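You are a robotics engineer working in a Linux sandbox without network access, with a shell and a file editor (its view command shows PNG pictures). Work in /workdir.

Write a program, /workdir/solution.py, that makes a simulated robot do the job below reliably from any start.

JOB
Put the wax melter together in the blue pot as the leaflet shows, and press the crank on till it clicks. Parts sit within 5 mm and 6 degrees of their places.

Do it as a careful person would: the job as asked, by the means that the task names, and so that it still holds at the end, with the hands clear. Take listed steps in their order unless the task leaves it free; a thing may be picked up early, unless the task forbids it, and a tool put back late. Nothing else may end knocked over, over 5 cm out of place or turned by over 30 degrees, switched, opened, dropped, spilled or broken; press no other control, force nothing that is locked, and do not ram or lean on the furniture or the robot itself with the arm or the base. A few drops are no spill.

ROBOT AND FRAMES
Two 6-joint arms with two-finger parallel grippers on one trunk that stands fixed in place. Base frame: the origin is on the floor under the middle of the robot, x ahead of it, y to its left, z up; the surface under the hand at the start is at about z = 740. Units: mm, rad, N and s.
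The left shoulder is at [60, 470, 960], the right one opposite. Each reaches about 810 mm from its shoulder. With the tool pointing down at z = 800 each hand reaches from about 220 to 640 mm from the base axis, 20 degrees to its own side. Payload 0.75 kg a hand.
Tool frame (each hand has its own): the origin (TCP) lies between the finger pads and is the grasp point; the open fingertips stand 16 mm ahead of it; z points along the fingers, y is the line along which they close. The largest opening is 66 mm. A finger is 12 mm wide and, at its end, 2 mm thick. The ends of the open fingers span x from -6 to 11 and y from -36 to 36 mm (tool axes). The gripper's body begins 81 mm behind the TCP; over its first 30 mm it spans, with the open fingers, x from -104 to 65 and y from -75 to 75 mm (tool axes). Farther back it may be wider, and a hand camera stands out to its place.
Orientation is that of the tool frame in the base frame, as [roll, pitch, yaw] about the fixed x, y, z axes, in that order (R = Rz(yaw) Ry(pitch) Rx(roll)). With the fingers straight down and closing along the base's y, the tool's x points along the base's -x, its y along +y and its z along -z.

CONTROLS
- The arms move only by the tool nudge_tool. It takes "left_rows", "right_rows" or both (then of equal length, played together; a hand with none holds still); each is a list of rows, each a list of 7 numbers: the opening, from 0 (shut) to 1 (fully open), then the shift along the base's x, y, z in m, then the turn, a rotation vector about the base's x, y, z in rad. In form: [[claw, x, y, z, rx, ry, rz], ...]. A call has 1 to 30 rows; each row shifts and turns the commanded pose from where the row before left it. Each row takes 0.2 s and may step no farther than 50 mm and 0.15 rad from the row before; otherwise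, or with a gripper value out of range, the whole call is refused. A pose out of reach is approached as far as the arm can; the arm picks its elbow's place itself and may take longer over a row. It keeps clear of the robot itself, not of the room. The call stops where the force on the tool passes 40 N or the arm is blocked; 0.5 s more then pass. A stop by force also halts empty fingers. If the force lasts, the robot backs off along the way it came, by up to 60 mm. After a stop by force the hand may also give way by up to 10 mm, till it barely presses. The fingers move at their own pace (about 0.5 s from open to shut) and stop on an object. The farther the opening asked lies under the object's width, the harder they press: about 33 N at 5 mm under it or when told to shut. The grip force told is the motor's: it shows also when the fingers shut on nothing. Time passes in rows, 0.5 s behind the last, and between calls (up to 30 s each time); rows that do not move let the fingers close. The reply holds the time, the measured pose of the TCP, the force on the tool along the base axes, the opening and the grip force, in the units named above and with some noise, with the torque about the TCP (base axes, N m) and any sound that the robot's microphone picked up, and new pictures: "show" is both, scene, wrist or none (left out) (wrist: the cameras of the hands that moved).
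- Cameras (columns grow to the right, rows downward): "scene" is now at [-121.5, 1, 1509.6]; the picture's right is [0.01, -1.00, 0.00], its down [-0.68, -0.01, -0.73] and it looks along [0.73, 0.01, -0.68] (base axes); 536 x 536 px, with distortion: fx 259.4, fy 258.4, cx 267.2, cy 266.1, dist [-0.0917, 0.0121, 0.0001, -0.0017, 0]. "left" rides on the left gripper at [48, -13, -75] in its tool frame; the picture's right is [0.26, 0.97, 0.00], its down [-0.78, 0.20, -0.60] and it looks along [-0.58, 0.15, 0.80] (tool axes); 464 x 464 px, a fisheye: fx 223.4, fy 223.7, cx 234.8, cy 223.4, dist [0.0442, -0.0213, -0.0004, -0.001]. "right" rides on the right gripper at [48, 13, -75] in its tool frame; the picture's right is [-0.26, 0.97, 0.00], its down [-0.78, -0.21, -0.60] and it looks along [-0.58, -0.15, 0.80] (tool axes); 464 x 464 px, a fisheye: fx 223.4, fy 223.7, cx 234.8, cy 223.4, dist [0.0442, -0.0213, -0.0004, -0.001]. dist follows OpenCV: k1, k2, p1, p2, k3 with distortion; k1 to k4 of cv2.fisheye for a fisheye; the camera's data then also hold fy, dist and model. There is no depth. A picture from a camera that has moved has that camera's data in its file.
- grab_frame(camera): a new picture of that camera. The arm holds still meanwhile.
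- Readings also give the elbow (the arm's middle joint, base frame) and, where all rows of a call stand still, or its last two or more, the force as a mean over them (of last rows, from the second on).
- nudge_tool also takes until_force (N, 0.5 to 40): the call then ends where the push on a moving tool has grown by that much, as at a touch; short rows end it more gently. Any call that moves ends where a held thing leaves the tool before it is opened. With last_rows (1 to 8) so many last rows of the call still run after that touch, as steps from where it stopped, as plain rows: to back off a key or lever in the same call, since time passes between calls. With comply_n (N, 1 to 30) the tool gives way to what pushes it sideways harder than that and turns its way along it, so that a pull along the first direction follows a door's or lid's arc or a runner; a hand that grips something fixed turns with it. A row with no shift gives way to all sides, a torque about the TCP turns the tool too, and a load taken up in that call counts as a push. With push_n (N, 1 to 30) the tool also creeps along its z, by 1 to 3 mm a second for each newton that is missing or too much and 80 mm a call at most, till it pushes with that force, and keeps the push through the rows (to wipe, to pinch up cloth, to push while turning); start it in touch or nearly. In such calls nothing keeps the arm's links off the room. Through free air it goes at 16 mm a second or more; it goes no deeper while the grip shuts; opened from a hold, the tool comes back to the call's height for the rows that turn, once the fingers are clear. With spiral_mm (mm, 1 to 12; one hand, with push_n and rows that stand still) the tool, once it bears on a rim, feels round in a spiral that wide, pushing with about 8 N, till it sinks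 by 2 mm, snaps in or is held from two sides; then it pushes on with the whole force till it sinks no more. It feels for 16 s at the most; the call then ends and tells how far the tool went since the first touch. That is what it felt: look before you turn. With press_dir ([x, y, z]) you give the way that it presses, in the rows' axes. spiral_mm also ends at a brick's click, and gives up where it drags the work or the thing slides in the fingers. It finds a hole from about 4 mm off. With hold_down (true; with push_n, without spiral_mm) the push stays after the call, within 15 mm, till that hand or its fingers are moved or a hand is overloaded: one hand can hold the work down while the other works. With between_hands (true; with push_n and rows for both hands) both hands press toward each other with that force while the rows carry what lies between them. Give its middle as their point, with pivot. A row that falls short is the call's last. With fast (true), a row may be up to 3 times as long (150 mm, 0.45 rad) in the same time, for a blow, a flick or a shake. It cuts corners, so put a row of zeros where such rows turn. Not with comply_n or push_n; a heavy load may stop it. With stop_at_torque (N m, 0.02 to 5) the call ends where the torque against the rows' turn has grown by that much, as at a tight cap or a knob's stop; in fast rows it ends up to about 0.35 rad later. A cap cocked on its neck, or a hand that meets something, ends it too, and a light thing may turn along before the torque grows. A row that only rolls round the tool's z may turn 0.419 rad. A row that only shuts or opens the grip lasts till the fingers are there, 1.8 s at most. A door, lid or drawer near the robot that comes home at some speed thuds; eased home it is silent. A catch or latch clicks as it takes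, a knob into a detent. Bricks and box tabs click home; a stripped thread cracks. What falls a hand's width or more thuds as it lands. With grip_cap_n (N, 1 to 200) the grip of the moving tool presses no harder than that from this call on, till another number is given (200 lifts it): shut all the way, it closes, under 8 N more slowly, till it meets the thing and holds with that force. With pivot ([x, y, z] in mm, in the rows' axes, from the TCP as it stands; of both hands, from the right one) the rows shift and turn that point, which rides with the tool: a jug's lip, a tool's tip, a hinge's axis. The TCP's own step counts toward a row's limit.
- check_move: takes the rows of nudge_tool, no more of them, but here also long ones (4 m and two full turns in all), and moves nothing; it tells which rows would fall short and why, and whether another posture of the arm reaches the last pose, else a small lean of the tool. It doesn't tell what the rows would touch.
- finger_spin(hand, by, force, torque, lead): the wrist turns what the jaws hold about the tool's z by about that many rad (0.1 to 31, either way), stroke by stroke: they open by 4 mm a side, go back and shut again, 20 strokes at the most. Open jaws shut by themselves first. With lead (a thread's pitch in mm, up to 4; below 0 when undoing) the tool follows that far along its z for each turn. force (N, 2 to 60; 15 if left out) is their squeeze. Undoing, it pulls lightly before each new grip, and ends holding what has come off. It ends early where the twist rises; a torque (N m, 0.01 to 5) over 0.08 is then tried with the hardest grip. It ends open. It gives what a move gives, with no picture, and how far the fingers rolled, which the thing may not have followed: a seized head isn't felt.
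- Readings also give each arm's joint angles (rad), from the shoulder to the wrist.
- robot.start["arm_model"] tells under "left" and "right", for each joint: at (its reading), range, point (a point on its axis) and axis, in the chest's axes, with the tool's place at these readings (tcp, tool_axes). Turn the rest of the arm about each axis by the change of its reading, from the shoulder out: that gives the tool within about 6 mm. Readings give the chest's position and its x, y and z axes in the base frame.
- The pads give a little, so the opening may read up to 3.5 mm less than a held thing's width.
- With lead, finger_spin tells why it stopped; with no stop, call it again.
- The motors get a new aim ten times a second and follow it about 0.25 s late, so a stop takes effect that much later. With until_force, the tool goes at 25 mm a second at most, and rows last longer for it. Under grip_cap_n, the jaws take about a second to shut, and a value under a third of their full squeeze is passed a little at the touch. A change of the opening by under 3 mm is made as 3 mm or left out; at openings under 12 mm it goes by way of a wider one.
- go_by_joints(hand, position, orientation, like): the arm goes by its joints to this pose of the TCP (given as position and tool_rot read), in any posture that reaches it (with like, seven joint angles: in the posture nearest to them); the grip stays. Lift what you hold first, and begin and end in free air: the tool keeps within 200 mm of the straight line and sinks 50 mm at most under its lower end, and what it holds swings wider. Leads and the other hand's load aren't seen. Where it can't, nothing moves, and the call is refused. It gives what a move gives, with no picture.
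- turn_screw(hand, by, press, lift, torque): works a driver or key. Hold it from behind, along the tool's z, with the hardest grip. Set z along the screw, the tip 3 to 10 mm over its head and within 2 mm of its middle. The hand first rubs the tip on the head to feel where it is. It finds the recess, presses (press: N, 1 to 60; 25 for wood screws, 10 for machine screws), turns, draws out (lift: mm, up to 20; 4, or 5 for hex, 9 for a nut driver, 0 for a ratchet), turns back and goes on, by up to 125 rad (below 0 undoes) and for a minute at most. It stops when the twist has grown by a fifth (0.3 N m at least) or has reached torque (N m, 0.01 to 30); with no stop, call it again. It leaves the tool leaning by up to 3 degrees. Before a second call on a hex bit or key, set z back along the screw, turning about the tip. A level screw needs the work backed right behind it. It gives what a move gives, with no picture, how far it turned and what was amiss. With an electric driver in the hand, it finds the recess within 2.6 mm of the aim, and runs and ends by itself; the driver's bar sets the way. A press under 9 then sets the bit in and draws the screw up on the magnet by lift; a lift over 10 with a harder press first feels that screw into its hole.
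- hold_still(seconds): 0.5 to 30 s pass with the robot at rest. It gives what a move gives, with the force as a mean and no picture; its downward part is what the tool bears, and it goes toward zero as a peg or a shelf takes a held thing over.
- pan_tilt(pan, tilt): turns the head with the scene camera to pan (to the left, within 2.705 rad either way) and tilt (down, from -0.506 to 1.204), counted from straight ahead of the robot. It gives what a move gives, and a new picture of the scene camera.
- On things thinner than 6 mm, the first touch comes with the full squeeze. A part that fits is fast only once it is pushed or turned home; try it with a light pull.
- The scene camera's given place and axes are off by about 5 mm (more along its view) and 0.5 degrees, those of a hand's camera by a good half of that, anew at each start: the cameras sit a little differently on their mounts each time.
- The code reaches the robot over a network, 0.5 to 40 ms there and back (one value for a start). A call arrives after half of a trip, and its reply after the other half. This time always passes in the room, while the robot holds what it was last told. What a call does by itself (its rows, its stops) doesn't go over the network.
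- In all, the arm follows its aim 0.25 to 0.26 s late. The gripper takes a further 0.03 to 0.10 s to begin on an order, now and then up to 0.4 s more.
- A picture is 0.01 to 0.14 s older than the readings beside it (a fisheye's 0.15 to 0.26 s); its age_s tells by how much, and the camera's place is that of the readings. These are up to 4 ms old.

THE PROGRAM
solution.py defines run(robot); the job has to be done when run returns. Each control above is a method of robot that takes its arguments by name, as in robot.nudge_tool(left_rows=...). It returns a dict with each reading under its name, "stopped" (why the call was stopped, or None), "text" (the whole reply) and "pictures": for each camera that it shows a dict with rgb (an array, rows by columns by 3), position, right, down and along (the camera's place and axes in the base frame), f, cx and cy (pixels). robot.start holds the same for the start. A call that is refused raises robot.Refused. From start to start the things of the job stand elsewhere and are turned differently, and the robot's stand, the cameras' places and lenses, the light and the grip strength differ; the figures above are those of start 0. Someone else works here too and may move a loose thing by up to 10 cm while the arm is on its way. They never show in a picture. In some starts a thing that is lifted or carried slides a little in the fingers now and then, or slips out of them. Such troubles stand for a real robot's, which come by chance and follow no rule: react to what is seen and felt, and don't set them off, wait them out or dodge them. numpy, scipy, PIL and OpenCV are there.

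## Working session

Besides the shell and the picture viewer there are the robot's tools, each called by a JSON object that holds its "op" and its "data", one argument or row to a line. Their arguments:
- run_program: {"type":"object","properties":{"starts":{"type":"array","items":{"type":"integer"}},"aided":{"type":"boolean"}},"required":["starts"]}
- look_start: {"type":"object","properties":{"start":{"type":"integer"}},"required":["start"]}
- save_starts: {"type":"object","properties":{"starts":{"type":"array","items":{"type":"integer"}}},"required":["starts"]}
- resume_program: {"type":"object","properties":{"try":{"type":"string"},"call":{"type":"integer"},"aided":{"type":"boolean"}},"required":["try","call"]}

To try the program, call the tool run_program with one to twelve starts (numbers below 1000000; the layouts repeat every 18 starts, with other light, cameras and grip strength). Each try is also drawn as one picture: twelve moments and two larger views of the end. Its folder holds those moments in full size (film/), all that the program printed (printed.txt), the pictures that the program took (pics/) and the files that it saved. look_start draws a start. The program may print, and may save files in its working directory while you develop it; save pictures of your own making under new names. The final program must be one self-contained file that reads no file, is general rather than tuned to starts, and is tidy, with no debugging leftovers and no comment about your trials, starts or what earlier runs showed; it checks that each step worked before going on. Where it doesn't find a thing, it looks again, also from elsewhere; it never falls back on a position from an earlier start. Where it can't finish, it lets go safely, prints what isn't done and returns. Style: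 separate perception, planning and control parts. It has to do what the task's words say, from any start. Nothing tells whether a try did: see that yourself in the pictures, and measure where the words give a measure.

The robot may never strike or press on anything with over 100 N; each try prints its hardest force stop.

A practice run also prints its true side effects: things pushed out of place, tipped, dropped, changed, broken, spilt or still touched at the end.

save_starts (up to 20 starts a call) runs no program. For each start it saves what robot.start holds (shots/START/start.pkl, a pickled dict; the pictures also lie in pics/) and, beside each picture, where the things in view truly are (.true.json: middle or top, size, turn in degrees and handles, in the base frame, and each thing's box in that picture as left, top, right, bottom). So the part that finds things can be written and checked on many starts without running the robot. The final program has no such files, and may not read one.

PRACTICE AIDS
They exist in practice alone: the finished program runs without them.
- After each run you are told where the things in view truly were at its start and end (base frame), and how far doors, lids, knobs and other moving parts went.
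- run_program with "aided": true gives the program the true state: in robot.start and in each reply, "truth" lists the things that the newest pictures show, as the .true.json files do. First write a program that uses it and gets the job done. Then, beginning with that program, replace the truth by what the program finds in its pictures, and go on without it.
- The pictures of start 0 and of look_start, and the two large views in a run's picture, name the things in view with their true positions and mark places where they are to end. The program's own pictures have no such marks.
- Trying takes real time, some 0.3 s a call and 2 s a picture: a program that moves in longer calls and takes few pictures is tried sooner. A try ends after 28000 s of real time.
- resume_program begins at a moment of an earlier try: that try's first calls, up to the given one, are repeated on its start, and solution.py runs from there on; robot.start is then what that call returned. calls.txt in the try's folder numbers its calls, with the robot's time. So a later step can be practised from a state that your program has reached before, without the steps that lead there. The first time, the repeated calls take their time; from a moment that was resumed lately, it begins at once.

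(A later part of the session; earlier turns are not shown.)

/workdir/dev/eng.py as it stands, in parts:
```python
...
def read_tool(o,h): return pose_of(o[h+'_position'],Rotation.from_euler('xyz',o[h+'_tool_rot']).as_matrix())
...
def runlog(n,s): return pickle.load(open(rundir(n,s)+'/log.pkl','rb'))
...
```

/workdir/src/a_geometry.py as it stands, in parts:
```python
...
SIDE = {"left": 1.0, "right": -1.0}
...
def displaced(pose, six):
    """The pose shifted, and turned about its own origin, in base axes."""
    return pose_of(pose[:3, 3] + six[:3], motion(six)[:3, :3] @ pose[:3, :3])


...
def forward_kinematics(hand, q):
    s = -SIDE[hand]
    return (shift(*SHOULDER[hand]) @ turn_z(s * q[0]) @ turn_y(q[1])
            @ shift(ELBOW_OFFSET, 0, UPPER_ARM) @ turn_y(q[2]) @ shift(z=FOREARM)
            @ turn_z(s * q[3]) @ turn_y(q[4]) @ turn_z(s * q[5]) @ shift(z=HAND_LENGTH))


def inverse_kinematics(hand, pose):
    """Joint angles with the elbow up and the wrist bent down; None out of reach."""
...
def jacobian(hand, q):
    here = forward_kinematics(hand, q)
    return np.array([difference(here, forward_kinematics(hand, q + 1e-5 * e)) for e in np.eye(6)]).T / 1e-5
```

```bash
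cd /workdir && cat src/f_planning.py src/g_control.py src/h_job.py src/z_run.py
```

```text
# =============================================================================
# Planning
# =============================================================================


class Trouble(Exception):
    """A step cannot go on as planned."""


# Where a part belongs on its base, how far it slides in, and how thick it is
# where it is held.
Fitting = collections.namedtuple("Fitting", "base seat depth width")
FITTINGS = {
    "trivet": Fitting("pot", shift(z=3), 82, 10),
    "wax pot": Fitting("pot", shift(z=18), 67, 2),
    "stirrer": Fitting("wax pot", shift(z=3), 27, 8),
    "lid": Fitting("wax pot", shift(z=85.5), 60, 20),
    "strainer": Fitting("lid", shift(0, PORT_Y, -8.5), 20, 40),
    "stopper": Fitting("strainer", shift(z=23.5), 9, 14),
    "thermometer": Fitting("lid", shift(0, BOSS_Y, -34), 59, 30),
    "crank": Fitting("stirrer", shift(z=131), 11, 20),
}
ANY_TURN = ("wax pot", "strainer", "stopper")
AROUND = np.arange(-180, 180, 15) * DEG
LEANS = np.array([0, 4, -4, 8, -8, 12, -12, 17, -17, 23, -23, 30, -30]) * DEG


def on_wall(radius, z, angles):
    return [((radius * math.cos(a), radius * math.sin(a), z), a + s * math.pi / 2)
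            for a in angles for s in (-1, 1)]


# Where on each thing the pads may close, and the heading of the tool there.
HOLDS = {
    "pot": on_wall(73.8, 77, [a for a in AROUND if abs(a) > 0.7]),
    "trivet": [((0, y, 7.5), s * math.pi / 2) for y in (0, -12, 12, -24, 24) for s in (-1, 1)],
    "wax pot": on_wall(59.1, 82, AROUND),
    "stirrer": [((0, 0, 120), a) for a in AROUND],
    "lid": [((0, 0, 33), a) for a in AROUND],
    "strainer": [((0, 0, 27), a) for a in AROUND],
    "stopper": [((0, 0, 18), a) for a in AROUND],
    "thermometer": [((0, 0, 65), a) for a in AROUND],
    "crank": [((0, 0, 11), a) for a in AROUND if abs(math.sin(a)) < 0.6],
}

Transfer = collections.namedtuple("Transfer", "cost grasp goal")


def grasp_at(point, heading, lean):
    return tool_pose(point, heading, lean) @ shift(*-PAD)


def awkwardness(errors, pose):
    """A cost for the arm's posture at a pose; infinite where it cannot go."""
    q = errors.angles(pose)
    if q is None or q[1] > 1.19 or q[2] < 0.43 or abs(q[3]) > 1.7 or not 0.25 < q[4] < 2.13 or abs(q[5]) > 2.95:
        return math.inf
    return 8 * max(0.8 - q[2], 0) ** 2 + 0.05 * q[5] ** 2 + 5 * max(abs(q[5]) - 2.7, q[4] - 2.0, q[1] - 1.1, 0)


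def within_reach(errors, pose):
    """The pose, leant outward as little as the arm needs to get there."""
    away = outward(errors.hand, pose[:3, 3])
    for lean in np.arange(0, 70, 2) * DEG:
        leant = displaced(pose, np.array([0, 0, 0, math.sin(away), -math.cos(away), 0]) * lean)
        q = errors.angles(leant)
        if q is not None and q[2] > 0.43 and q[4] < 2.13:
            return leant
    raise Trouble(f"a place is out of the {errors.hand} arm's reach")


def viewpoint(errors, target, roll, lean, z):
    """A pose at height z whose camera looks at the target, or as near to it as it can."""
    hand, target = errors.hand, np.array(target, float)
    for _ in range(40):
        pose = tool_pose(target, outward(hand, target) - SIDE[hand] * roll, lean)
        sight = pose[:3, :3] @ (-0.55, 0.15 * SIDE[hand], 0.82)
        pose[:3, 3] += sight * (z - target[2]) / sight[2]
        if awkwardness(errors, pose) < math.inf:
            return pose
        away = target[:2] - SHOULDER[hand][:2]
        target[:2] += 15 * unit(away) * np.sign(400 - length(away))
    raise Trouble(f"the {hand} camera cannot be brought to bear")


class Obstacles:
    """The edges of the things that stand about, as points."""

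    def __init__(self, things):
        eye = np.array([999.0, 0, 0])
        self.groups = [apply(thing.pose, np.vstack(solid.edges(eye))[:, :3])
                       for thing in things if not thing.holder for solid in thing.solids if solid.edges(eye)]
        self.points = np.vstack(self.groups)
        self.starts = np.cumsum([0] + [len(group) for group in self.groups[:-1]])

    def crowding(self, pose, opening):
        """A cost for how near the hand comes to them at a pose."""
        points = apply(inverse(pose), self.points)
        folded = np.column_stack([points[:, 0], abs(points[:, 1]) - opening / 2, points[:, 2]])
        gaps = np.min([s.distances(points) for s in HAND] + [s.distances(folded) for s in FINGER], axis=0)
        gaps = np.minimum.reduceat(gaps, self.starts)
        return (3 * np.clip(1 - gaps / 14, 0, None) ** 2 + 20 * (gaps < 0)).sum()

    def top_along(self, start, end, margin):
        """The height of the highest of them near the line from start to end."""
        way, points = end[:2] - start[:2], self.points[:, :2] - start[:2]
        share = np.clip(points @ way / (way @ way + 1e-6), 0, 1)
        near = length(points - share[:, None] * way) < margin + 0.2 * length(way)
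        return self.points[near, 2].max(initial=TABLE_Z + 15)


def plan_transfer(errors, thing, goals, holds, opening, lifts, obstacles, leans=LEANS):
    """The best grasp for bringing a thing to one of the goals.

    The arm has to reach it at both ends, and lifts[0] and lifts[1] above them.
    """
    options = []
    for (point, heading), lean in itertools.product(holds, leans):
        grasp = grasp_at(point, heading, lean)
        cost = abs(lean) / 0.2 + length(point[:2]) / 40 \
            + max(awkwardness(errors, raised(thing.pose @ grasp, h)) for h in (0, lifts[0]))
        for goal in goals if cost < math.inf else ():
            there = max(awkwardness(errors, raised(goal @ grasp, h)) for h in (0, lifts[1]))
            options.append(Transfer(cost + there, grasp, goal))
    best = Transfer(math.inf, None, None)
    for cost, grasp, goal in sorted(options, key=lambda option: option.cost)[:1500]:
        if cost >= best.cost:
            break
        cost += sum(obstacles.crowding(pose @ grasp, opening) for pose in (thing.pose, goal))
        if cost < best.cost:
            best = Transfer(cost, grasp, goal)
    return best


def work_spot(pot, trays):
    """The place between the trays where both arms reach down into the pot best."""
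    corners = np.vstack([apply(tray.pose, grid((150, 150), (125, 125))) for tray in trays])
    sides = ConvexHull(corners[:, :2]).equations
    spots = pot.position + grid((300, 4), (200, 4))
    free = (spots[:, :2] @ sides[:, :2].T + sides[:, 2]).max(axis=1) < -50
    for tray in trays:
        free &= length(np.maximum(abs(apply(inverse(tray.pose), spots)[:, :2]) - (150, 125), 0)) > 92
    if not free.any():
        raise Trouble("there is no room for the pot within reach")
    left, right = (length((spots - SHOULDER[hand])[:, :2]) for hand in ("left", "right"))
    cost = np.maximum(np.maximum(left - 20, right), 520) + 0.05 * length(spots - pot.position)
    return spots[np.where(free, cost, math.inf).argmin()]


# =============================================================================
# Control
# =============================================================================

# For each joint: N m per rad of lead, the lead that its friction takes, and its sag.
STIFFNESS = np.array([43.0, 265.0, 227.0, 10.0, 37.0, 10.0])
FRICTION = np.array([5, 10, 5, 3, 3, 4]) / 1000
SAG = np.array([0, 14, 6, 0, 1, 0]) / 1000


class Arm:
    """One soft arm.  Poses given to it and read from it are true poses of the tool."""

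    def __init__(self, robot, hand):
        self.robot, self.hand = robot, hand
        self.errors = ArmErrors(hand)
        self.heard = ""
        self.read(robot.start)
        self.claw = FULL_OPENING
        self.bias, self.side = -SAG, np.zeros(6)
        self.goal, self.command = self.q, self.q + self.bias

    def read(self, reply):
        axes = Rotation.from_euler("xyz", reply[self.hand + "_tool_rot"]).as_matrix()
        self.reading = pose_of(reply[self.hand + "_position"], axes)
        self.q = inverse_kinematics(self.hand, self.reading)
        self.opening = reply[self.hand + "_gripper_width"]
        self.force = np.array(reply.get(self.hand + "_mean force", reply[self.hand + "_ft_force"]))
        self.heard += reply.get("text", "").lower()

    @property
    def tool(self):
        return self.errors.tool(self.q)

    def nudge(self, steps, **options):
        rows = [[self.claw / FULL_OPENING, *map(float, step / (1000, 1000, 1000, 1, 1, 1))] for step in steps]
        for first in range(0, len(rows), 30):
            reply = self.robot.nudge_tool(**{self.hand + "_rows": rows[first:first + 30]}, **options)
            self.read(reply)
            if reply["stopped"]:
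                self.goal, self.command = self.q, self.q + self.bias
                raise Trouble(f"the {self.hand} arm was stopped: {reply['stopped']}")
        return reply

    def look(self):
        reply = self.nudge([np.zeros(6)], show="wrist")
        return View(reply["pictures"][self.hand], self.errors, self.reading, self.opening)

    def grip(self, opening, **options):
        self.claw = float(np.clip(opening, 0, FULL_OPENING))
        self.nudge([np.zeros(6)] * 3, **options)

    def angles(self, pose):
        q = self.errors.angles(pose)
        if q is None:
            raise Trouble(f"a place is out of the {self.hand} arm's reach")
        return q

    def follow(self, path, extra=0.0):
        """Pass through joint angles, leading each joint by its sag and friction."""
        steps = []
        for q in path:
            self.side = np.clip(self.side + (q - self.goal) / 0.003, -1, 1)
            command = q + self.bias + self.side * FRICTION + extra
            step = difference(*(forward_kinematics(self.hand, c) for c in (self.command, command)))
            count = int(max(length(step[:3]) / 48, length(step[3:]) / 0.145)) + 1
            steps += [step / count] * count
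            self.goal, self.command = q, command
        self.nudge(steps + [np.zeros(6)])

    def slide(self, pose, pace=15.0):
        """Move in a straight line, by pace mm a row."""
        start = self.errors.tool(self.goal)
        way = difference(start, pose)
        count = int(max(length(way[:3]), 200 * length(way[3:])) / pace) + 1
        self.follow([self.angles(displaced(start, way * (k + 1) / count)) for k in range(count)])

    def swing(self, pose, pace=0.12):
        """Move joint by joint, by pace rad a row, without dipping on the way."""
        first, last = self.goal, self.angles(pose)
        count = int(np.max(abs(last - first) * (1.8, 1.5, 1, 1, 1, 1)) / pace) + 1
        heights = np.linspace(self.errors.tool(first)[2, 3], pose[2, 3], count + 1)
        path = []
        for q, z in zip(np.linspace(first, last, count + 1)[1:-1], heights[1:]):
            between = self.errors.tool(q)
            path.append(self.angles(within_reach(self.errors, at_height(between, max(z, between[2, 3])))))
        self.follow(path + [last])

    def miss(self, pose, point):
        """From where a point of the tool frame is to where it would be at pose."""
        return apply(pose, point) - apply(self.tool, point)

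    def correct(self):
        """Learn from how far the joints have come to rest from their goal."""
        error = self.goal - self.q
        self.bias = np.clip(self.bias + 0.6 * error, -0.08, 0.08)
        self.side = np.clip(self.side + error / 0.008, -1, 1)

    def settle(self, pose, point=PAD, tolerance=1.0):
        """In free air, bring a point of the tool frame to where it would be at pose."""
        self.slide(pose)
        for _ in range(10):
            if length(self.miss(pose, point) * (1, 1, 0.6)) < tolerance and abs(self.goal - self.q).max() < 0.02:
                break
            self.correct()
            self.follow([self.goal])

    def press(self, force, point):
        """Bear with a force, given in base axes, on a point of the tool frame."""
        lever = self.tool[:3, :3] @ point
        torques = np.concatenate([force, np.cross(lever, force)]) @ jacobian(self.hand, self.goal) / 1000
        self.follow([self.goal], torques / STIFFNESS)


# =============================================================================
# The job
# =============================================================================

# Roll, lean, height and shift along x of the views that calibrate an arm.
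CALIBRATION_VIEWS = ((0, -15, 1020, 0), (0, -30, 950, -40), (70, -25, 960, 0), (140, -30, 970, 40),
                     (80, 0, 940, 0), (0, 15, 940, 90), (-80, 0, 940, 0), (-140, -30, 970, -40),
                     (-70, -25, 960, 40))
TRAY_PARTS = {"left": ("wax pot", "trivet", "strainer", "stopper"),
              "right": ("lid", "stirrer", "thermometer", "crank")}


class Job:
    def __init__(self, robot):
        self.robot = robot
        self.arms = {hand: Arm(robot, hand) for hand in SIDE}
        self.things = {}
        self.trays = []
        self.built = ["pot"]

    def everything(self, but=None):
        return [t for t in [*self.things.values(), *self.trays] if t is not but]

    def held(self, arm):
        return next((t for t in self.things.values() if t.holder == arm.hand), None)

    # ---- moving about

    def travel(self, arm, pose):
        """Go up, over whatever stands in the way, and down to a pose."""
        held, here = self.held(arm), arm.tool
        hang, margin = 16.0, 50.0
        if held:
            points = apply(held.pose, held.points) @ pose[:3, :3].T
            hang, margin = max(hang, -points[:, 2].min()), max(margin, length(points[:, :2]).max() + 15)
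        z = Obstacles(self.everything()).top_along(here[:3, 3], pose[:3, 3], margin) + hang + 22
        if here[2, 3] < z - 5:
            arm.slide(within_reach(arm.errors, at_height(here, z)), 25)
        arm.swing(within_reach(arm.errors, at_height(pose, max(z, pose[2, 3]))), 0.08 if held else 0.12)
        if pose[2, 3] < z:
            arm.slide(within_reach(arm.errors, pose), 20)

    def park(self, arm):
        pose = tool_pose((330, 470 * SIDE[arm.hand], 1080), 0)
        if length(difference(arm.tool, pose)[:3]) > 40:
            self.travel(arm, pose) if self.things else arm.swing(pose)

    def use(self, hand):
        for arm in self.arms.values():
            if arm.hand != hand:
                self.park(arm)
        return self.arms[hand]

    # ---- looking

    def survey(self):
        for arm in self.arms.values():
            self.park(arm)
        scene = View(self.robot.pan_tilt(pan=0, tilt=0.92)["pictures"]["scene"])
        self.trays, pot = find_trays(scene), find_pot(scene)
        self.things["pot"] = pot
        every, pot_views = [], []
        for hand, tray in zip(SIDE, self.trays):
            arm, views = self.use(hand), []
            for roll, lean, z, ahead in CALIBRATION_VIEWS:
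                arm.swing(viewpoint(arm.errors, tray.position + (ahead, 0, 6), roll * DEG, lean * DEG, z))
                views.append(arm.look())
            calibrate_mount(views)
            tray.put(tray.pose, loose((10, 10, 0.2), (0.1, 0.1, 2)))
            fit(views, [tray], [arm.errors.joints, tray.play], (), (30, 20, 10, 6, 4), by_tint=True)
            fit(views, [tray], arm.errors.unknowns() + [tray.play], (), (4, 3), fingers=True)
            for name in TRAY_PARTS[hand]:
                postures = [raised(posture, TRAY_Z) for posture in POSTURES[name]]
                score, self.things[name] = seek(views[:8:2], name, postures, tray.position, 140, self.everything())
            for roll, lean, z in ((-50, -10, 950), (40, 0, 945)):
                arm.swing(viewpoint(arm.errors, pot.position + (0, 0, 60), roll * DEG, lean * DEG, z))
                views.append(arm.look())
            score, seen = seek(views[-2:], "pot", [shift(z=TABLE_Z)], pot.position, 110, self.everything(pot))
            things = [tray, seen] + [self.things[name] for name in TRAY_PARTS[hand]]
            fit(views, things, arm.errors.unknowns() + [t.play for t in things] + [v.wobble for v in views],
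                (), (4, 3, 2), fingers=True)
            every.append((arm, things))
        gap = (every[1][1][1].position - every[0][1][1].position)[:2]
        tangents = [SIDE[hand] * np.cross((0, 0, 1), seen.position - SHOULDER[hand])[:2] for hand in SIDE]
        if length(gap) < 30:
            for (arm, things), angle in zip(every, np.linalg.solve(np.transpose(tangents), gap)):
                arm.errors.joints.value[0] -= SIDE[arm.hand] * angle
                about = shift(*SHOULDER[arm.hand])
                for thing in things:
                    thing.put(about @ turn_z(angle) @ inverse(about) @ thing.pose)
        self.things["pot"] = seen
        stirrer, thermometer = self.things["stirrer"], self.things["thermometer"]
        line = unit(thermometer.position - stirrer.position)
        block = Thing("block", shift(*(stirrer.position + 30 * line)[:2], TRAY_Z) @ turn_z(bearing(line) + math.pi / 2))
        fit(views, [block], [block.play], self.everything())
        self.things["block"] = block
        thermometer.put(thermometer.pose @ turn_z(needle_turn(views, thermometer)))

    def refine(self, views, names):
        """Fit things that have stayed together to the views."""
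        things, others = [self.things[name] for name in names], self.everything()
        before = things[0].pose
        moved = best_shift(views, things[0], before, grid((12, 1.5), (12, 1.5)), others)[1] @ inverse(before)
        for thing in things:
            tilt = 4 if thing.name in ("stirrer", "thermometer") else 0.3
            thing.put(moved @ thing.pose, loose((3, 3, 0.7), (tilt, tilt, 5 if SYMMETRY[thing.name] else 0.01)))
        fit(views, things, [thing.play for thing in things], others)
        return [likeness(views, thing, others) for thing in things]

    def inspect(self, arm, pose):
        """Measure what has been built, with the hand turned as it will be at work."""
        views = []
        for aside, height in ((-35, 25), (0, 0)):
            spot = raised(pose @ shift(aside), height)
            self.travel(arm, spot)
            views.append(arm.look())
        return self.refine(views, self.built)

    def regard(self, arm, thing, view):
        """Measure how a thing lies in the fingers."""
        thing.put(thing.pose, loose((2, 0.7, 2), (2, 3, 2)), arm.hand, PAD)
        fit([view], [thing], [thing.play], self.everything(), (8, 6, 4, 3, 2))
        return likeness([view], thing, self.everything())

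    # ---- handling

    def seat_of(self, name):
        fitting = FITTINGS[name]
        position = (self.things[fitting.base].pose @ fitting.seat)[:3, 3]
        return shift(*position) @ turn_z(yaw_of(self.things["pot"].pose))

    def plan(self, name, goals, opening, lifts):
        thing = self.things[name]
        obstacles = Obstacles(self.everything(thing))
        plans = {hand: plan_transfer(arm.errors, thing, goals, HOLDS[name], opening, lifts, obstacles)
                 for hand, arm in self.arms.items()}
        hand = min(plans, key=lambda hand: plans[hand].cost)
        if plans[hand].grasp is None:
            raise Trouble(f"no arm can move the {name} to its place")
        return self.use(hand), plans[hand]

    def pick(self, arm, thing, grasp, width, opening):
        arm.grip(FULL_OPENING)
        top = apply(thing.pose, thing.points)[:, 2].max()
        views = []
        for height in (75, 38):
            self.travel(arm, at_height(thing.pose @ grasp, top + height))
            views.append(arm.look())
            self.refine(views, [thing.name])
        if thing.name == "thermometer":
            thing.put(thing.pose @ turn_z(needle_turn(views, thing)))
        pose = thing.pose @ grasp
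        arm.grip(opening)
        arm.settle(within_reach(arm.errors, at_height(pose, top + 22)), tolerance=2)
        arm.settle(raised(pose, 5))
        arm.settle(pose)
        arm.grip(0)
        thing.put(inverse(arm.tool) @ thing.pose, holder=arm.hand)

    def release(self, arm, thing, opening, lift):
        thing.put(arm.tool @ thing.pose)
        arm.slide(arm.tool)
        arm.grip(opening)
        arm.slide(within_reach(arm.errors, raised(arm.tool, lift)), 10)

    def move_pot(self, spot):
        pot = self.things["pot"]
        goal = pose_of(spot, pot.pose[:3, :3])
        arm, plan = self.plan("pot", [goal], 24, (30, 30))
        self.pick(arm, pot, plan.grasp, 2.4, 24)
        arm.slide(raised(goal @ inverse(pot.pose), 2), 10)
        arm.settle(goal @ inverse(pot.pose), tolerance=6)
        self.release(arm, pot, 20, 35)
        arm.grip(FULL_OPENING)
        views = []
        for roll in (-30, 30):
            self.travel(arm, viewpoint(arm.errors, pot.position + (0, 0, 60), roll * DEG, 0, 950))
            views.append(arm.look())
        score, self.things["pot"] = seek(views, "pot", [shift(z=TABLE_Z)], pot.position, 60, self.everything(pot))

    def install(self, name):
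        thing, fitting = self.things[name], FITTINGS[name]
        turns = AROUND if name in ANY_TURN else (0, math.pi) if SYMMETRY[name] == math.pi else (0,)
        opening = fitting.width + 20
        seat = self.seat_of(name)
        arm, plan = self.plan(name, [seat @ turn_z(a) for a in turns], opening, (40, fitting.depth + 12))
        turn = inverse(seat) @ plan.goal
        over = raised(plan.goal @ plan.grasp, fitting.depth + 12)
        top = Obstacles([self.things[n] for n in self.built]).points[:, 2].max()
        over = at_height(over, max(over[2, 3], top + 42))
        self.inspect(arm, over)
        self.pick(arm, thing, plan.grasp, fitting.width, opening)
        arm.slide(raised(arm.tool, 40), 8)
        self.regard(arm, thing, arm.look())
        seat = self.seat_of(name) @ turn
        self.travel(arm, raised(seat @ inverse(thing.pose), fitting.depth + 22))
        self.regard(arm, thing, arm.look())
        self.insert(arm, thing, seat, fitting.depth)
        self.release(arm, thing, fitting.width + 12, max(40, fitting.depth))
        self.built.append(name)
        if name in ANY_TURN:
            thing.put(thing.pose @ turn_z(yaw_of(self.things["pot"].pose) - yaw_of(thing.pose)))
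        self.travel(arm, over)
        arm.grip(FULL_OPENING)
        self.inspect(arm, over)

    def insert(self, arm, thing, seat, depth):
        pose, foot = seat @ inverse(thing.pose), thing.position
        arm.settle(within_reach(arm.errors, raised(pose, depth + 9)), foot, 1.5)
        arm.settle(within_reach(arm.errors, raised(pose, depth + 4)), foot, 0.7)
        for height in np.linspace(depth - 3, -4, int(depth / 9) + 2):
            arm.slide(within_reach(arm.errors, raised(pose, height)), 5)
            if arm.miss(raised(pose, height), foot)[2] < -7:
                break
        if thing.name == "crank":
            for force in (5, 10, 15, 20, 25, 30):
                arm.press(np.array([0, 0, -force]), foot)
                if "click" in arm.heard:
                    break

    def work(self):
        self.survey()
        self.move_pot(work_spot(self.things["pot"], self.trays))
        for name in FITTINGS:
            self.install(name)
        for arm in self.arms.values():
            self.park(arm)


def run(robot):
    job = Job(robot)
    try:
        job.work()
    except (Trouble, robot.Refused) as trouble:
        print("Not finished:", trouble)
```

```bash
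cd /workdir && cat dev/debug.py dev/eng.py dev/show.py dev/k2.py; ls runs runs/007*; 
```

```text
# ---- development tracing
import pickle, traceback, time
np.set_printoptions(precision=1, suppress=True, linewidth=220)
LOG = []; SNAP = []; TRUTH = {}; DEPTH = [0]
TN = {'pot':'water pot','lid':'melter lid','strainer':'wax strainer','thermometer':'dial thermometer','block':'stirrer block'}
def fv(v, d=1): return ','.join(f'{x:.{d}f}' for x in v)
def fp(p): return f'({fv(p[:3,3])} y{yaw_of(p)/DEG:.1f} t{tilt_of(p)/DEG:.1f})'
def ft(n):
    t = TRUTH.get(TN.get(n, n))
    return f" T[{fv(t['centre'],0)} z0={t['foot_top_z'][0]:.0f} y{wrapped(t['yaw']+90,360):.0f} t{t['tilt']}]" if t else ''
class Spy:
    def __init__(s, r): s.r = r; s.start = r.start; s.Refused = r.Refused; s.note('start', {}, r.start)
    def note(s, n, k, o):
        LOG.append((n, k, {**o, 'pictures': {c: {a: b for a, b in p.items() if a != 'rgb'} for c, p in o.get('pictures', {}).items()}}))
        if o.get('pictures'): TRUTH.update({t['name']: t for t in o.get('truth', [])})
        extra = [l for l in o.get('text', '').split('\n') if l and not l.startswith(('clock', 'left_', 'right_', 'chest', 'head pan', 'left joints', 'right joints'))]
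        if extra and n != 'start': print(f'! {len(LOG)-1}', extra)
    def __getattr__(s, n):
        def f(**k):
            o = getattr(s.r, n)(**k); s.note(n, k, o); return o
        return f
def wrap(cls, name, after=None, before=None):
    if not hasattr(cls, name): return
    old = getattr(cls, name)
    def new(s, *a, **k):
        if before: before(s, *a, **k)
        r = old(s, *a, **k)
        if after: after(s, r, *a, **k)
        return r
    setattr(cls, name, new)
def say(*a): print(f'{len(LOG)-1}', *a)
def snap(job, views, tag):
    for v in views: SNAP.append((tag, v.call, v.hand, v.camera(), v.camera(v.hand), [(t.name, t.pose, t.holder) for t in job.everything()]))
def _look(s, v): v.call = len(LOG) - 1
wrap(Arm, 'look', _look)
wrap(Arm, 'follow', lambda s, r, *a, **k: print(f'  . {len(LOG)-1} {s.hand[0]} at', fv(s.tool[:3,3]), 'e', fv(s.tool[:3,3]-s.errors.tool(s.goal)[:3,3]), 'eq', fv((s.q-s.goal)*1e3,0), 'lead', fv((s.command-s.q)*1e3,0), 'side', fv(s.side,0), 'F', fv(s.force,0), 'w', s.opening))
wrap(Arm, 'grip', lambda s, r, o, **k: o < 60 and say('grip', round(o), '->', s.opening, LOG[-1][2][s.hand+'_gripper_force']))
def _refine(s, r, views, names, *a, **k):
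    snap(s, views, 'refine')
    for n in names: say('  see', n, f'{likeness(views, s.things[n], s.everything()):.2f}', fp(s.things[n].pose) + ft(n))
wrap(Job, 'refine', _refine)
def _r0(s, arm, t, *a): s._before = t.pose
def _regard(s, r, arm, t, view):
    snap(s, [view], 'held'); d = t.pose @ inverse(s._before)
    say('held', t.name, f'{r:.2f}', 'shift', fv(apply(d, PAD)-PAD), 'turn', fv(difference(s._before, t.pose)[3:]/DEG), fp(arm.tool @ t.pose) + ft(t.name))
wrap(Job, 'regard', _regard, _r0)
wrap(Job, 'survey', lambda s, r: [say('found', n, fp(t.pose) + ft(n)) for n, t in s.things.items()] + [say(h, fv(a.errors.joints.value/DEG), fv(a.errors.flange.value[:3])) for h, a in s.arms.items()])
wrap(Job, 'plan', lambda s, r, n, *a, **k: say('PLAN', n, r[0].hand, f'cost {r[1].cost:.1f} lean {180-tilt_of(r[1].grasp)/DEG:.0f} q', fv(r[0].errors.angles(r[1].goal @ r[1].grasp), 2), 'goal', fp(r[1].goal)))
wrap(Job, 'insert', lambda s, r, arm, t, seat, *a, **k: say('inserted', t.name, r, 'off', fv(difference(seat, arm.tool @ t.pose) / (1,1,1,DEG,DEG,DEG))))
_run = run
def run(robot):
    t0 = time.time()
    try: _run(Spy(robot))
    except Exception: print(traceback.format_exc())
    print('calls', len(LOG), 'clock', LOG[-1][2].get('clock'), 'cpu', round(time.process_time()), 'wall', round(time.time()-t0))
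    pickle.dump((LOG, SNAP), open('log.pkl', 'wb'))
import glob,pickle,sys,time,os
for f in sorted(glob.glob('/workdir/src/[a-y]_*.py')): exec(compile(open(f).read(),f,'exec'))
from vz import load,mont,lab,gam
np.set_printoptions(precision=2,suppress=True,linewidth=200)
NAMES={'water pot':'pot','trivet':'trivet','wax pot':'wax pot','stirrer':'stirrer','melter lid':'lid','wax strainer':'strainer','stopper':'stopper','dial thermometer':'thermometer','crank':'crank','stirrer block':'block','lid tray':'tray','pot tray':'tray'}
def true_pose(t,side=1):
    n=NAMES[t['name']]; c=t['centre']; y=(t['yaw']+90)*DEG
    if n=='crank':
        if t['tilt']>45: return shift(*c)@turn_z(y)@turn_x(side*88*DEG)@shift(26,0,-18)
        return shift(*c)@turn_z(y)@shift(26,0,-18)
    return shift(c[0],c[1],t['foot_top_z'][0])@turn_z(y)@shift({'pot':-11,'lid':-19}.get(n,0))
def true_things(truth): return {t['name']:Thing(NAMES[t['name']],true_pose(t)) for t in truth if t['name'] in NAMES}
def read_tool(o,h): return pose_of(o[h+'_position'],Rotation.from_euler('xyz',o[h+'_tool_rot']).as_matrix())
def mkview(o,h,E,pic=None):
    if h=='scene': return View(o['pictures'][h])
    return View((pic or o)['pictures'][h],E[h],read_tool(o,h),o[h+'_gripper_width'])
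def draw(view,things,zoom=2,focus=None,size=None,fingers=False,others=()):
    ol=outlines_of([view],things,[*things,*others])+(outlines_of([view],view.fingers,[]) if fingers else [])
    im=gam(view.lens['rgb'][...,::-1]); x0=y0=0; n=im.shape[0]
    if focus is not None:
        P=np.vstack([o.pixels for o in ol if o.thing is focus] or [np.array([[0,0],[n,n]])]); c=(P.min(0)+P.max(0))/2; n=(P.max(0)-P.min(0)).max()+14; x0,y0=c-n/2
    if size: zoom=size/n
    N=size or int(n*zoom)
    im=cv2.warpAffine(im,np.array([[zoom,0,-x0*zoom],[0,zoom,-y0*zoom]],float),(N,N),flags=cv2.INTER_CUBIC)
    for o in ol:
        for p in (o.pixels-(x0,y0))*zoom: cv2.circle(im,(int(p[0]*16),int(p[1]*16)),14,(255,0,255),-1,cv2.LINE_AA,4)
    return im
def all_truth(L): return list({t['name']:t for o in L[::-1] for t in o.get('truth',[])}.values())
def rundir(n,s): return glob.glob(f'/workdir/runs/{n:03d}_*start{s}')[0]
def runlog(n,s): return pickle.load(open(rundir(n,s)+'/log.pkl','rb'))
def with_rgb(n,s,LOG,i):
    o=dict(LOG[i][2]); o['pictures']={c:dict(p,rgb=cv2.imread(f'{rundir(n,s)}/pics/{i:03d}_{c}.png')[...,::-1].copy()) for c,p in o['pictures'].items()}; return o
def snapview(n,s,LOG,sn):
    tag,i,h,cam,mount,things=sn
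    o=with_rgb(n,s,LOG,i); v=mkview(o,h,{h:ArmErrors(h)}); v.mount=mount; tool=cam@inverse(mount); v.errors.tool=lambda q:tool
    T=[]
    for name,pose,holder in things: t=Thing(name,pose); t.put(pose,holder=holder); T.append(t)
    return v,T
def with_rgb(n,s,LOG,i):
    nums=sorted({int(os.path.basename(f).split('_')[0]) for f in glob.glob(rundir(n,s)+'/pics/*.png')}); idx=[j for j,l in enumerate(LOG) if l[2]['pictures']]
    k=nums[idx.index(i)-len(idx)] if i in idx else 0
    o=dict(LOG[i][2]); o['pictures']={c:dict(p,rgb=cv2.imread(f'{rundir(n,s)}/pics/{k:03d}_{c}.png')[...,::-1].copy()) for c,p in o['pictures'].items()}; return o
# show.py run start call[:focus] ...
from eng import *
n,s=int(sys.argv[1]),sys.argv[2]; LOG,SNAP=runlog(n,s); ims=[]; size=int(os.environ.get('S',420))
for a in sys.argv[3:]:
    c,_,f=a.partition(':'); c=int(c)
    while not LOG[c][2]['pictures']: c-=1
    sn=[x for x in SNAP if x[1]==c]
    if not sn: ims.append(lab(cv2.resize(gam(list(with_rgb(n,s,LOG,c)['pictures'].values())[0]['rgb'][...,::-1]),(size,size)),c)); continue
    v,T=snapview(n,s,LOG,sn[-1])
    ims.append(lab(draw(v,T,size=size,focus=next((t for t in T if t.name.replace(' ','')==f),None)),f'{c} {sn[-1][0]}'))
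cv2.imwrite('/workdir/m1.png',mont(ims,min(len(ims),int(os.environ.get('C',4)))))
from eng import *
for a in sys.argv[1:]:
  n,s=a.split(':'); LOG,SNAP=runlog(int(n),s)
  for h in SIDE:
    q=inverse_kinematics(h,read_tool(LOG[0][2],h)); C=forward_kinematics(h,q-np.array([0,14,6,0,1,0])/1000); D=[]
    for nm,k,o in LOG[1:]:
        if h+'_rows' not in k: continue
        cs=[inverse_kinematics(h,C)]
        for r in k[h+'_rows']:
            if any(r[1:]): C=displaced(C,np.array(r[1:])*[1000,1000,1000,1,1,1]); cs.append(inverse_kinematics(h,C))
        q1=inverse_kinematics(h,read_tool(o,h))
        if len(cs)>1 and r[0]>0: 
            mono=np.all(np.diff(cs,axis=0)*np.sign(q1-q)>=-1e-4,axis=0); T=forward_kinematics(h,q1); J=jacobian(h,q1); Jw=J[2]+np.cross(J[3:].T,-100*T[:3,2])[:,2]
            D.append((cs[-1]-q1,(q1-q)*mono,-Jw/100))
        q=q1
    D=np.array(D)
    for j in range(6):
        m=abs(D[:,1,j])>0.004; sg=np.sign(D[m,1,j]); g=D[m,2,j]; A=np.c_[np.ones(m.sum()),g,sg,sg*(abs(g)-abs(g).mean()),sg*(abs(D[m,1,j])>0.05)]; y=D[m,0,j]*1000
        x=np.linalg.lstsq(A,y,rcond=1e-3)[0]; print(a,h[0],j,m.sum(),'const,grav,fric,fric*g,big',x,'gmean %.2f sd %.2f res %.1f'%(g.mean(),g.std(),np.std(A@x-y)))
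runs:
002_start7
003_start7
004_start10
004_start3
005_start12
005_start3
006_start0
006_start1
006_start10
006_start11
006_start12
006_start15
006_start16
006_start2
006_start3
006_start5
006_start8
006_start9
007_start1

runs/007_start1:
calls.txt
film
film.png
log.pkl
pics
printed.txt
solution.py
```

View /workdir/runs/007_start1/film.png

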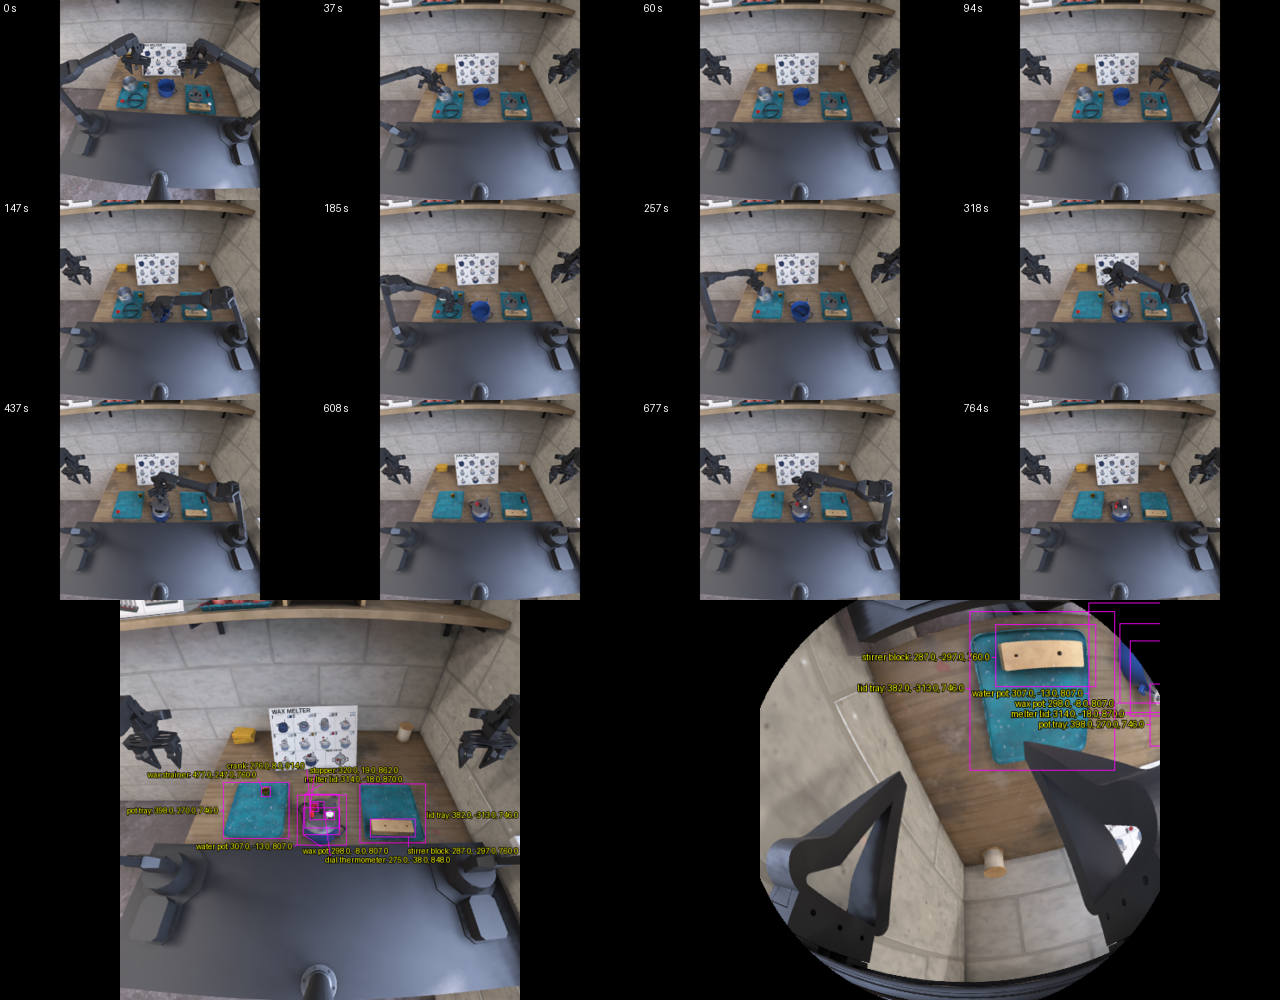

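```bash
cd /workdir && grep -v '^  \.' runs/007_start1/printed.txt | cut -c1-170 | grep -v '  see' | head -90
```

```text
48 found pot (450.9,-14.1,740.3 y-38.6 t0.0) T[459,-23,807 z0=740 y-39 t0]
48 found wax pot (465.5,309.3,744.5 y-0.7 t0.1) T[466,306,791 z0=744 y0 t0]
48 found trivet (326.9,245.0,744.1 y180.0 t0.0) T[328,242,751 z0=744 y0 t0]
48 found strainer (479.0,179.8,744.0 y-0.1 t0.0) T[479,177,760 z0=744 y-76 t0]
48 found stopper (311.7,355.6,743.9 y-0.1 t0.0) T[313,352,755 z0=744 y0 t0]
48 found lid (411.2,-278.6,744.3 y-1.7 t0.0) T[427,-280,766 z0=744 y-2 t0]
48 found stirrer (291.5,-265.2,749.0 y-1.6 t0.0) T[289,-265,820 z0=749 y-2 t0]
48 found thermometer (289.7,-356.8,748.8 y-4.9 t0.0) T[285,-355,784 z0=748 y-2 t1]
48 found crank (468.2,-390.2,744.1 y-1.5 t0.0) T[437,-391,762 z0=744 y-2 t0]
48 found block (291.1,-295.2,744.4 y-1.7 t0.1) T[287,-294,760 z0=744 y-2 t0]
48 left 1.1,0.3,-0.7,-3.7,1.1,-3.2 -1.4,0.3,-0.1
48 right 1.8,-0.2,0.5,-3.4,-2.6,-1.2 -1.5,0.2,-0.9
48 PLAN pot right cost 1.9 lean 0 q 1.19,0.68,1.34,0.06,1.17,-0.17 goal (302.9,-10.1,740.3 y-38.6 t0.0)
54 grip 24 -> 23.8 0.1
65 grip 0 -> 2.2 30.8
76 grip 20 -> 19.9 0.0
83 PLAN trivet left cost 0.7 lean 0 q 1.11,0.90,1.15,0.06,1.08,-0.96 goal (298.5,-6.4,743.3 y146.8 t0.0)
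95 grip 30 -> 30.0 0.0
100 grip 0 -> 9.2 31.2
102 held trivet 0.89 shift -0.1,-0.8,-0.3 turn 0.5,0.0,0.3 (324.2,247.0,783.4 y179.6 t0.7) T[324,244,789 z0=781 y0 t0]
106 held trivet 0.88 shift -0.0,-0.2,0.1 turn -0.2,-0.1,0.1 (293.9,-4.4,843.9 y145.8 t0.1) T[294,-6,850 z0=842 y-34 t0]
128 inserted trivet None off 1.8,-3.2,2.7,-0.7,-0.2,-0.2
130 grip 22 -> 22.4 0.1
137 PLAN wax pot left cost 1.7 lean 0 q 0.98,0.70,1.23,0.06,1.21,0.20 goal (297.8,-3.5,755.9 y-33.9 t0.0)
148 grip 22 -> 22.1 0.0
158 grip 0 -> 2.8 31.2
160 held wax pot 0.64 shift 0.3,0.7,-0.9 turn -1.0,1.7,0.4 (458.7,314.9,782.8 y-0.9 t2.8) T[461,310,827 z0=778 y-2 t1]
164 held wax pot 0.66 shift -0.0,0.2,0.4 turn 0.2,0.2,-0.0 (294.7,-5.4,843.4 y-35.6 t0.3) T[295,-8,888 z0=838 y-37 t2]
191 inserted wax pot None off 2.7,-5.8,6.9,-1.1,-0.5,-0.0
193 grip 14 -> 13.7 0.1
201 PLAN stirrer right cost 0.0 lean 0 q 1.07,0.67,1.12,0.06,1.40,0.41 goal (297.1,-5.7,764.7 y-34.5 t0.0)
211 grip 28 -> 28.3 0.1
223 grip 0 -> 7.0 31.5
225 held stirrer 0.63 shift -2.0,-0.5,1.4 turn 0.8,1.5,-2.0 (294.8,-269.1,787.2 y-2.2 t1.9) T[289,-267,859 z0=788 y-3 t1]
229 held stirrer 0.64 shift 0.6,-1.0,0.1 turn -1.1,-0.8,2.6 (294.2,-7.8,807.4 y-38.0 t1.0) T[294,-9,879 z0=807 y-36 t1]
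250 inserted stirrer None off 0.7,0.3,-0.7,0.1,-0.1,-0.0
252 grip 20 -> 19.9 0.2
263 PLAN lid right cost 0.0 lean 0 q 1.06,0.66,1.14,0.06,1.38,0.70 goal (297.5,-8.1,846.9 y-36.1 t0.0)
275 grip 40 -> 39.8 0.0
286 grip 0 -> 18.8 31.2
288 held lid 0.74 shift -0.4,-0.4,0.1 turn 0.0,-0.3,0.1 (409.5,-278.5,782.2 y-1.7 t0.5) T[425,-281,805 z0=782 y-3 t0]
291 held lid 0.79 shift 0.3,-0.1,0.3 turn -0.1,0.2,0.5 (293.0,-8.5,924.3 y-35.8 t0.7) T[308,-19,946 z0=922 y-36 t1]
311 inserted lid None off 0.5,3.9,7.8,1.2,-0.3,0.2
313 grip 32 -> 31.6 0.0
321 PLAN strainer left cost 2.2 lean 0 q 1.04,0.66,1.19,0.06,1.28,-0.81 goal (318.2,19.7,840.9 y-65.2 t0.0)
340 grip 0 -> 0.0 24.9
342 held strainer 0.05 shift -0.1,0.1,0.6 turn 0.3,0.7,-0.0 (477.6,180.9,780.9 y-0.1 t0.9) T[477,247,760 z0=744 y-80 t0]
346 held strainer 0.08 shift 0.3,-0.8,-0.2 turn -1.0,0.2,0.1 (313.8,18.9,884.4 y-67.1 t1.1) T[477,247,760 z0=744 y-80 t0]
365 inserted strainer None off 0.0,-1.7,1.2,-0.8,-0.2,0.0
367 grip 52 -> 51.8 0.1
375 PLAN stopper left cost 1.5 lean 0 q 1.03,0.63,1.20,0.06,1.30,-1.09 goal (317.2,23.2,864.6 y-96.2 t0.0)
387 grip 34 -> 33.9 0.1
398 grip 0 -> 12.6 31.0
400 held stopper 0.77 shift -0.6,1.4,1.5 turn 0.3,0.1,-0.1 (312.9,357.7,783.9 y0.3 t0.2) T[313,354,795 z0=784 y0 t0]
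404 held stopper 0.61 shift -0.2,-0.6,0.1 turn 0.1,-0.5,0.1 (317.7,20.1,892.5 y-97.1 t0.5) T[319,19,904 z0=892 y-97 t0]
422 inserted stopper None off 0.8,-1.9,0.4,-0.7,-0.3,-0.0
424 grip 26 -> 25.5 0.1
433 PLAN thermometer right cost 0.0 lean 0 q 1.08,0.53,1.37,0.06,1.28,0.47 goal (273.5,-36.4,815.0 y-37.0 t0.0)
445 grip 50 -> 49.6 0.0
453 grip 0 -> 28.6 31.4
455 held thermometer 0.71 shift -1.2,0.5,0.6 turn -1.1,-0.6,-0.1 (285.1,-359.2,787.6 y-7.6 t4.0) T[283,-357,826 z0=790 y-3 t1]
459 held thermometer 0.67 shift -0.7,-0.5,1.6 turn -0.9,-0.4,0.1 (272.2,-38.9,891.3 y-37.0 t0.9) T[271,-39,930 z0=893 y-32 t3]
481 inserted thermometer None off 1.8,2.4,-1.2,0.2,-0.2,-0.0
483 grip 42 -> 41.4 0.0
490 PLAN crank right cost 0.5 lean 0 q 1.06,0.63,1.10,0.06,1.45,1.23 goal (298.4,-8.4,895.5 y-37.1 t0.0)
501 grip 40 -> 40.0 0.0
518 grip 0 -> 18.5 30.5
520 held crank 0.45 shift 1.0,-0.1,0.9 turn 1.0,-0.7,-2.5 (463.5,-390.4,780.5 y1.1 t1.0) T[432,-394,800 z0=781 y3 t2]
523 held crank 0.65 shift -0.3,-0.2,0.5 turn -2.0,-1.2,-1.8 (292.8,-9.9,925.5 y-34.7 t1.6) T[270,5,944 z0=925 y-35 t1]
! 545 ['heard: snap']
546 inserted crank None off 6.3,-0.2,-1.6,-0.4,-3.0,1.2
548 grip 32 -> 32.5 0.0
calls 561 clock 763.7 cpu 47 wall 632
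```

```bash
cd /workdir/dev && S=400 C=4 python3 show.py 7 1 106 164 229 291 404 459 523 560
```

```text
(no output)
```

View /workdir/m1.png

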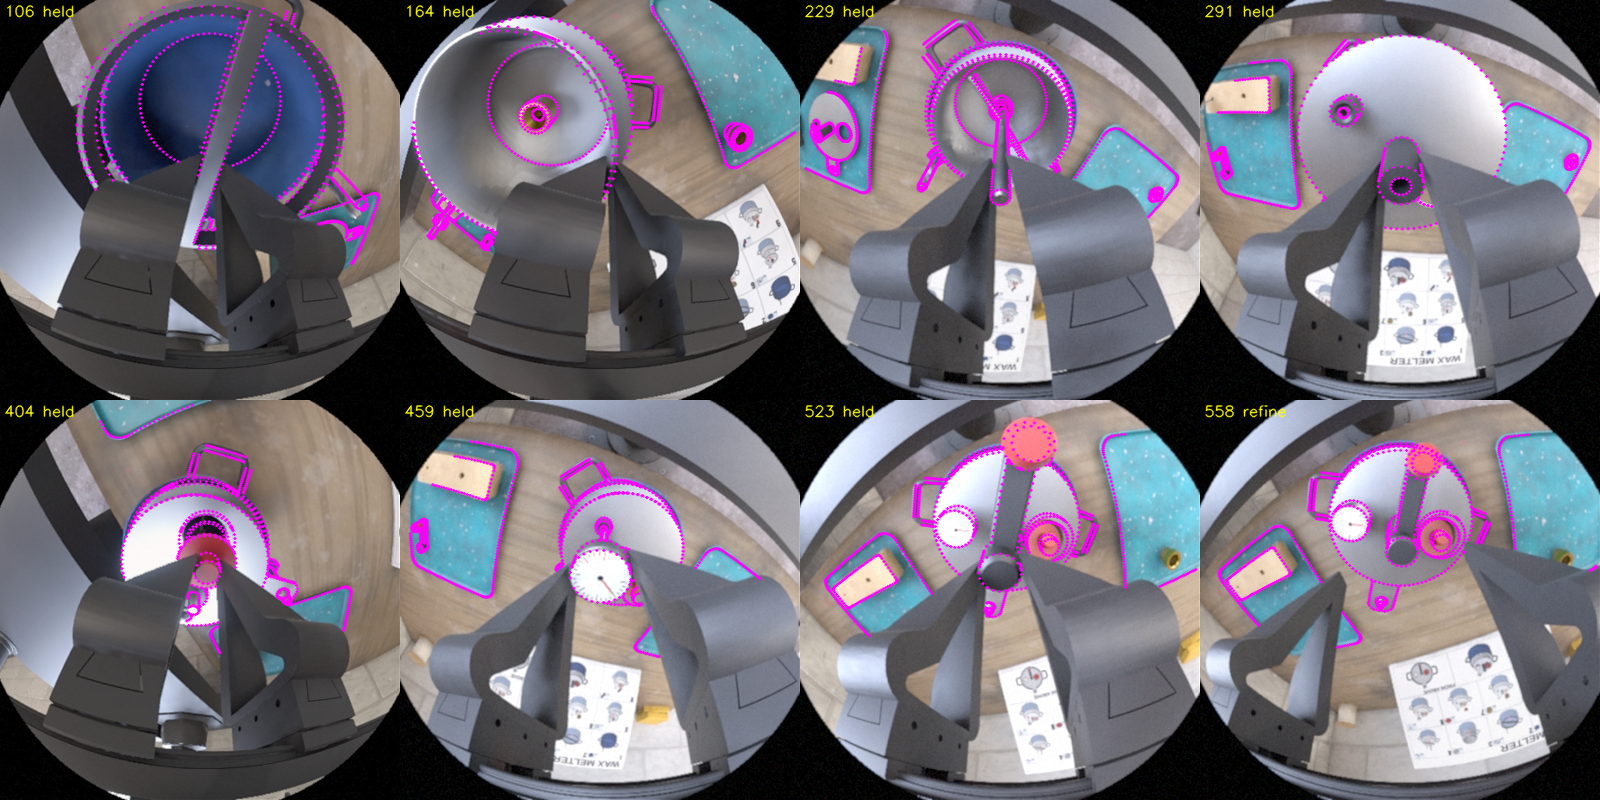

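```bash
cd /workdir/dev && cat > k3.py <<'EOF'
from eng import *
def data(n,s,h):
    L=runlog(int(n),s); LOG=L[0] if isinstance(L,tuple) else L
    LOG=[l if len(l)==3 else l[-3:] for l in LOG]
    q=inverse_kinematics(h,read_tool(LOG[0][2],h)); C=forward_kinematics(h,q-np.array([0,14,6,0,1,0])/1000); D=[]
    for nm,k,o in LOG[1:]:
        if h+'_rows' not in k: continue
        cs=[inverse_kinematics(h,C)]
        for r in k[h+'_rows']:
            if any(r[1:]): C=displaced(C,np.array(r[1:])*[1000,1000,1000,1,1,1]); cs.append(inverse_kinematics(h,C))
        q1=inverse_kinematics(h,read_tool(o,h))
        if len(cs)>1 and r[0]>0 and all(c is not None for c in cs):
            mono=np.all(np.diff(cs,axis=0)*np.sign(q1-q)>=-1e-4,axis=0); T=forward_kinematics(h,q1); J=jacobian(h,q1); Jw=J[2]+np.cross(J[3:].T,-100*T[:3,2])[:,2]
            D.append((cs[-1]-q1,(q1-q)*mono,-Jw/100))
        q=q1
    return np.array(D)
for a in sys.argv[1:]:
  n,s=a.split(':')
  for h in SIDE:
    D=data(n,s,h); out=[]
    for j in range(6):
        m=abs(D[:,1,j])>0.006; sg=np.sign(D[m,1,j]); g=D[m,2,j]; A=np.c_[np.ones(m.sum()),sg]; y=D[m,0,j]*1000
        x=np.linalg.lstsq(A,y,rcond=1e-3)[0]; out.append('%5.1f±%4.1f g%.1f r%.1f'%(*x,g.mean(),np.std(A@x-y)))
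    print(a,h[0],len(D),' | '.join(out))
EOF
python3 k3.py 7:1 6:0 6:1 6:2 6:3 6:5 6:8 6:9 6:10 6:11 6:12 6:15 6:16 2>&1 | tail -30; python3 k2.py 7:1
```

```text
7:1 l 85  -0.8± 3.5 g-0.0 r3.1 | -18.8±11.4 g4.4 r7.1 |  -8.9± 7.7 g2.8 r4.9 |   1.7± 1.4 g-0.0 r4.6 |   1.4± 1.4 g0.0 r4.0 |  -1.7± 3.9 g0.0 r4.2
7:1 r 119   0.3± 4.9 g0.0 r2.9 | -14.8±11.1 g4.2 r5.7 | -14.4± 9.4 g2.8 r6.1 |  -0.1± 2.1 g-0.0 r3.7 |   2.0± 2.0 g-0.0 r4.4 |   2.4± 5.6 g0.0 r3.6
Traceback (most recent call last):
  File "/workdir/dev/k3.py", line 20, in <module>
    D=data(n,s,h); out=[]
  File "/workdir/dev/k3.py", line 4, in data
    LOG=[l if len(l)==3 else l[-3:] for l in LOG]
                             ~^^^^^
KeyError: slice(-3, None, None)
7:1 l 0 37 const,grav,fric,fric*g,big [-1.16  0.    6.06 -0.   -3.15] gmean -0.00 sd 0.00 res 2.8
7:1 l 1 66 const,grav,fric,fric*g,big [ 5.71 -5.55 10.8   2.9   0.45] gmean 4.34 sd 1.05 res 2.7
7:1 l 2 60 const,grav,fric,fric*g,big [-3.31 -1.91  9.28  4.51 -2.51] gmean 2.82 sd 0.30 res 4.7
7:1 l 3 25 const,grav,fric,fric*g,big [  1.52 -15.66   1.51  21.08  -1.74] gmean -0.03 sd 0.15 res 2.5
7:1 l 4 73 const,grav,fric,fric*g,big [ 1.34  6.68  2.32 19.17 -1.32] gmean 0.01 sd 0.09 res 3.8
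7:1 l 5 46 const,grav,fric,fric*g,big [-1.61 -0.    4.01 -0.    0.18] gmean 0.00 sd 0.00 res 4.4
7:1 r 0 48 const,grav,fric,fric*g,big [ 0.26  0.    6.38 -0.   -2.48] gmean 0.00 sd 0.00 res 2.7
7:1 r 1 77 const,grav,fric,fric*g,big [ 3.41 -4.25  9.55  2.71  1.86] gmean 4.17 sd 1.08 res 2.9
7:1 r 2 78 const,grav,fric,fric*g,big [12.77 -9.53  5.82  2.14  4.52] gmean 2.79 sd 0.30 res 5.4
7:1 r 3 30 const,grav,fric,fric*g,big [ -0.57 -14.85   0.86   3.26   1.27] gmean -0.04 sd 0.13 res 2.6
7:1 r 4 93 const,grav,fric,fric*g,big [2.01 2.75 0.72 6.02 2.01] gmean -0.03 sd 0.08 res 4.2
7:1 r 5 59 const,grav,fric,fric*g,big [ 2.93  0.    4.46 -0.    1.43] gmean 0.00 sd 0.00 res 4.0
```

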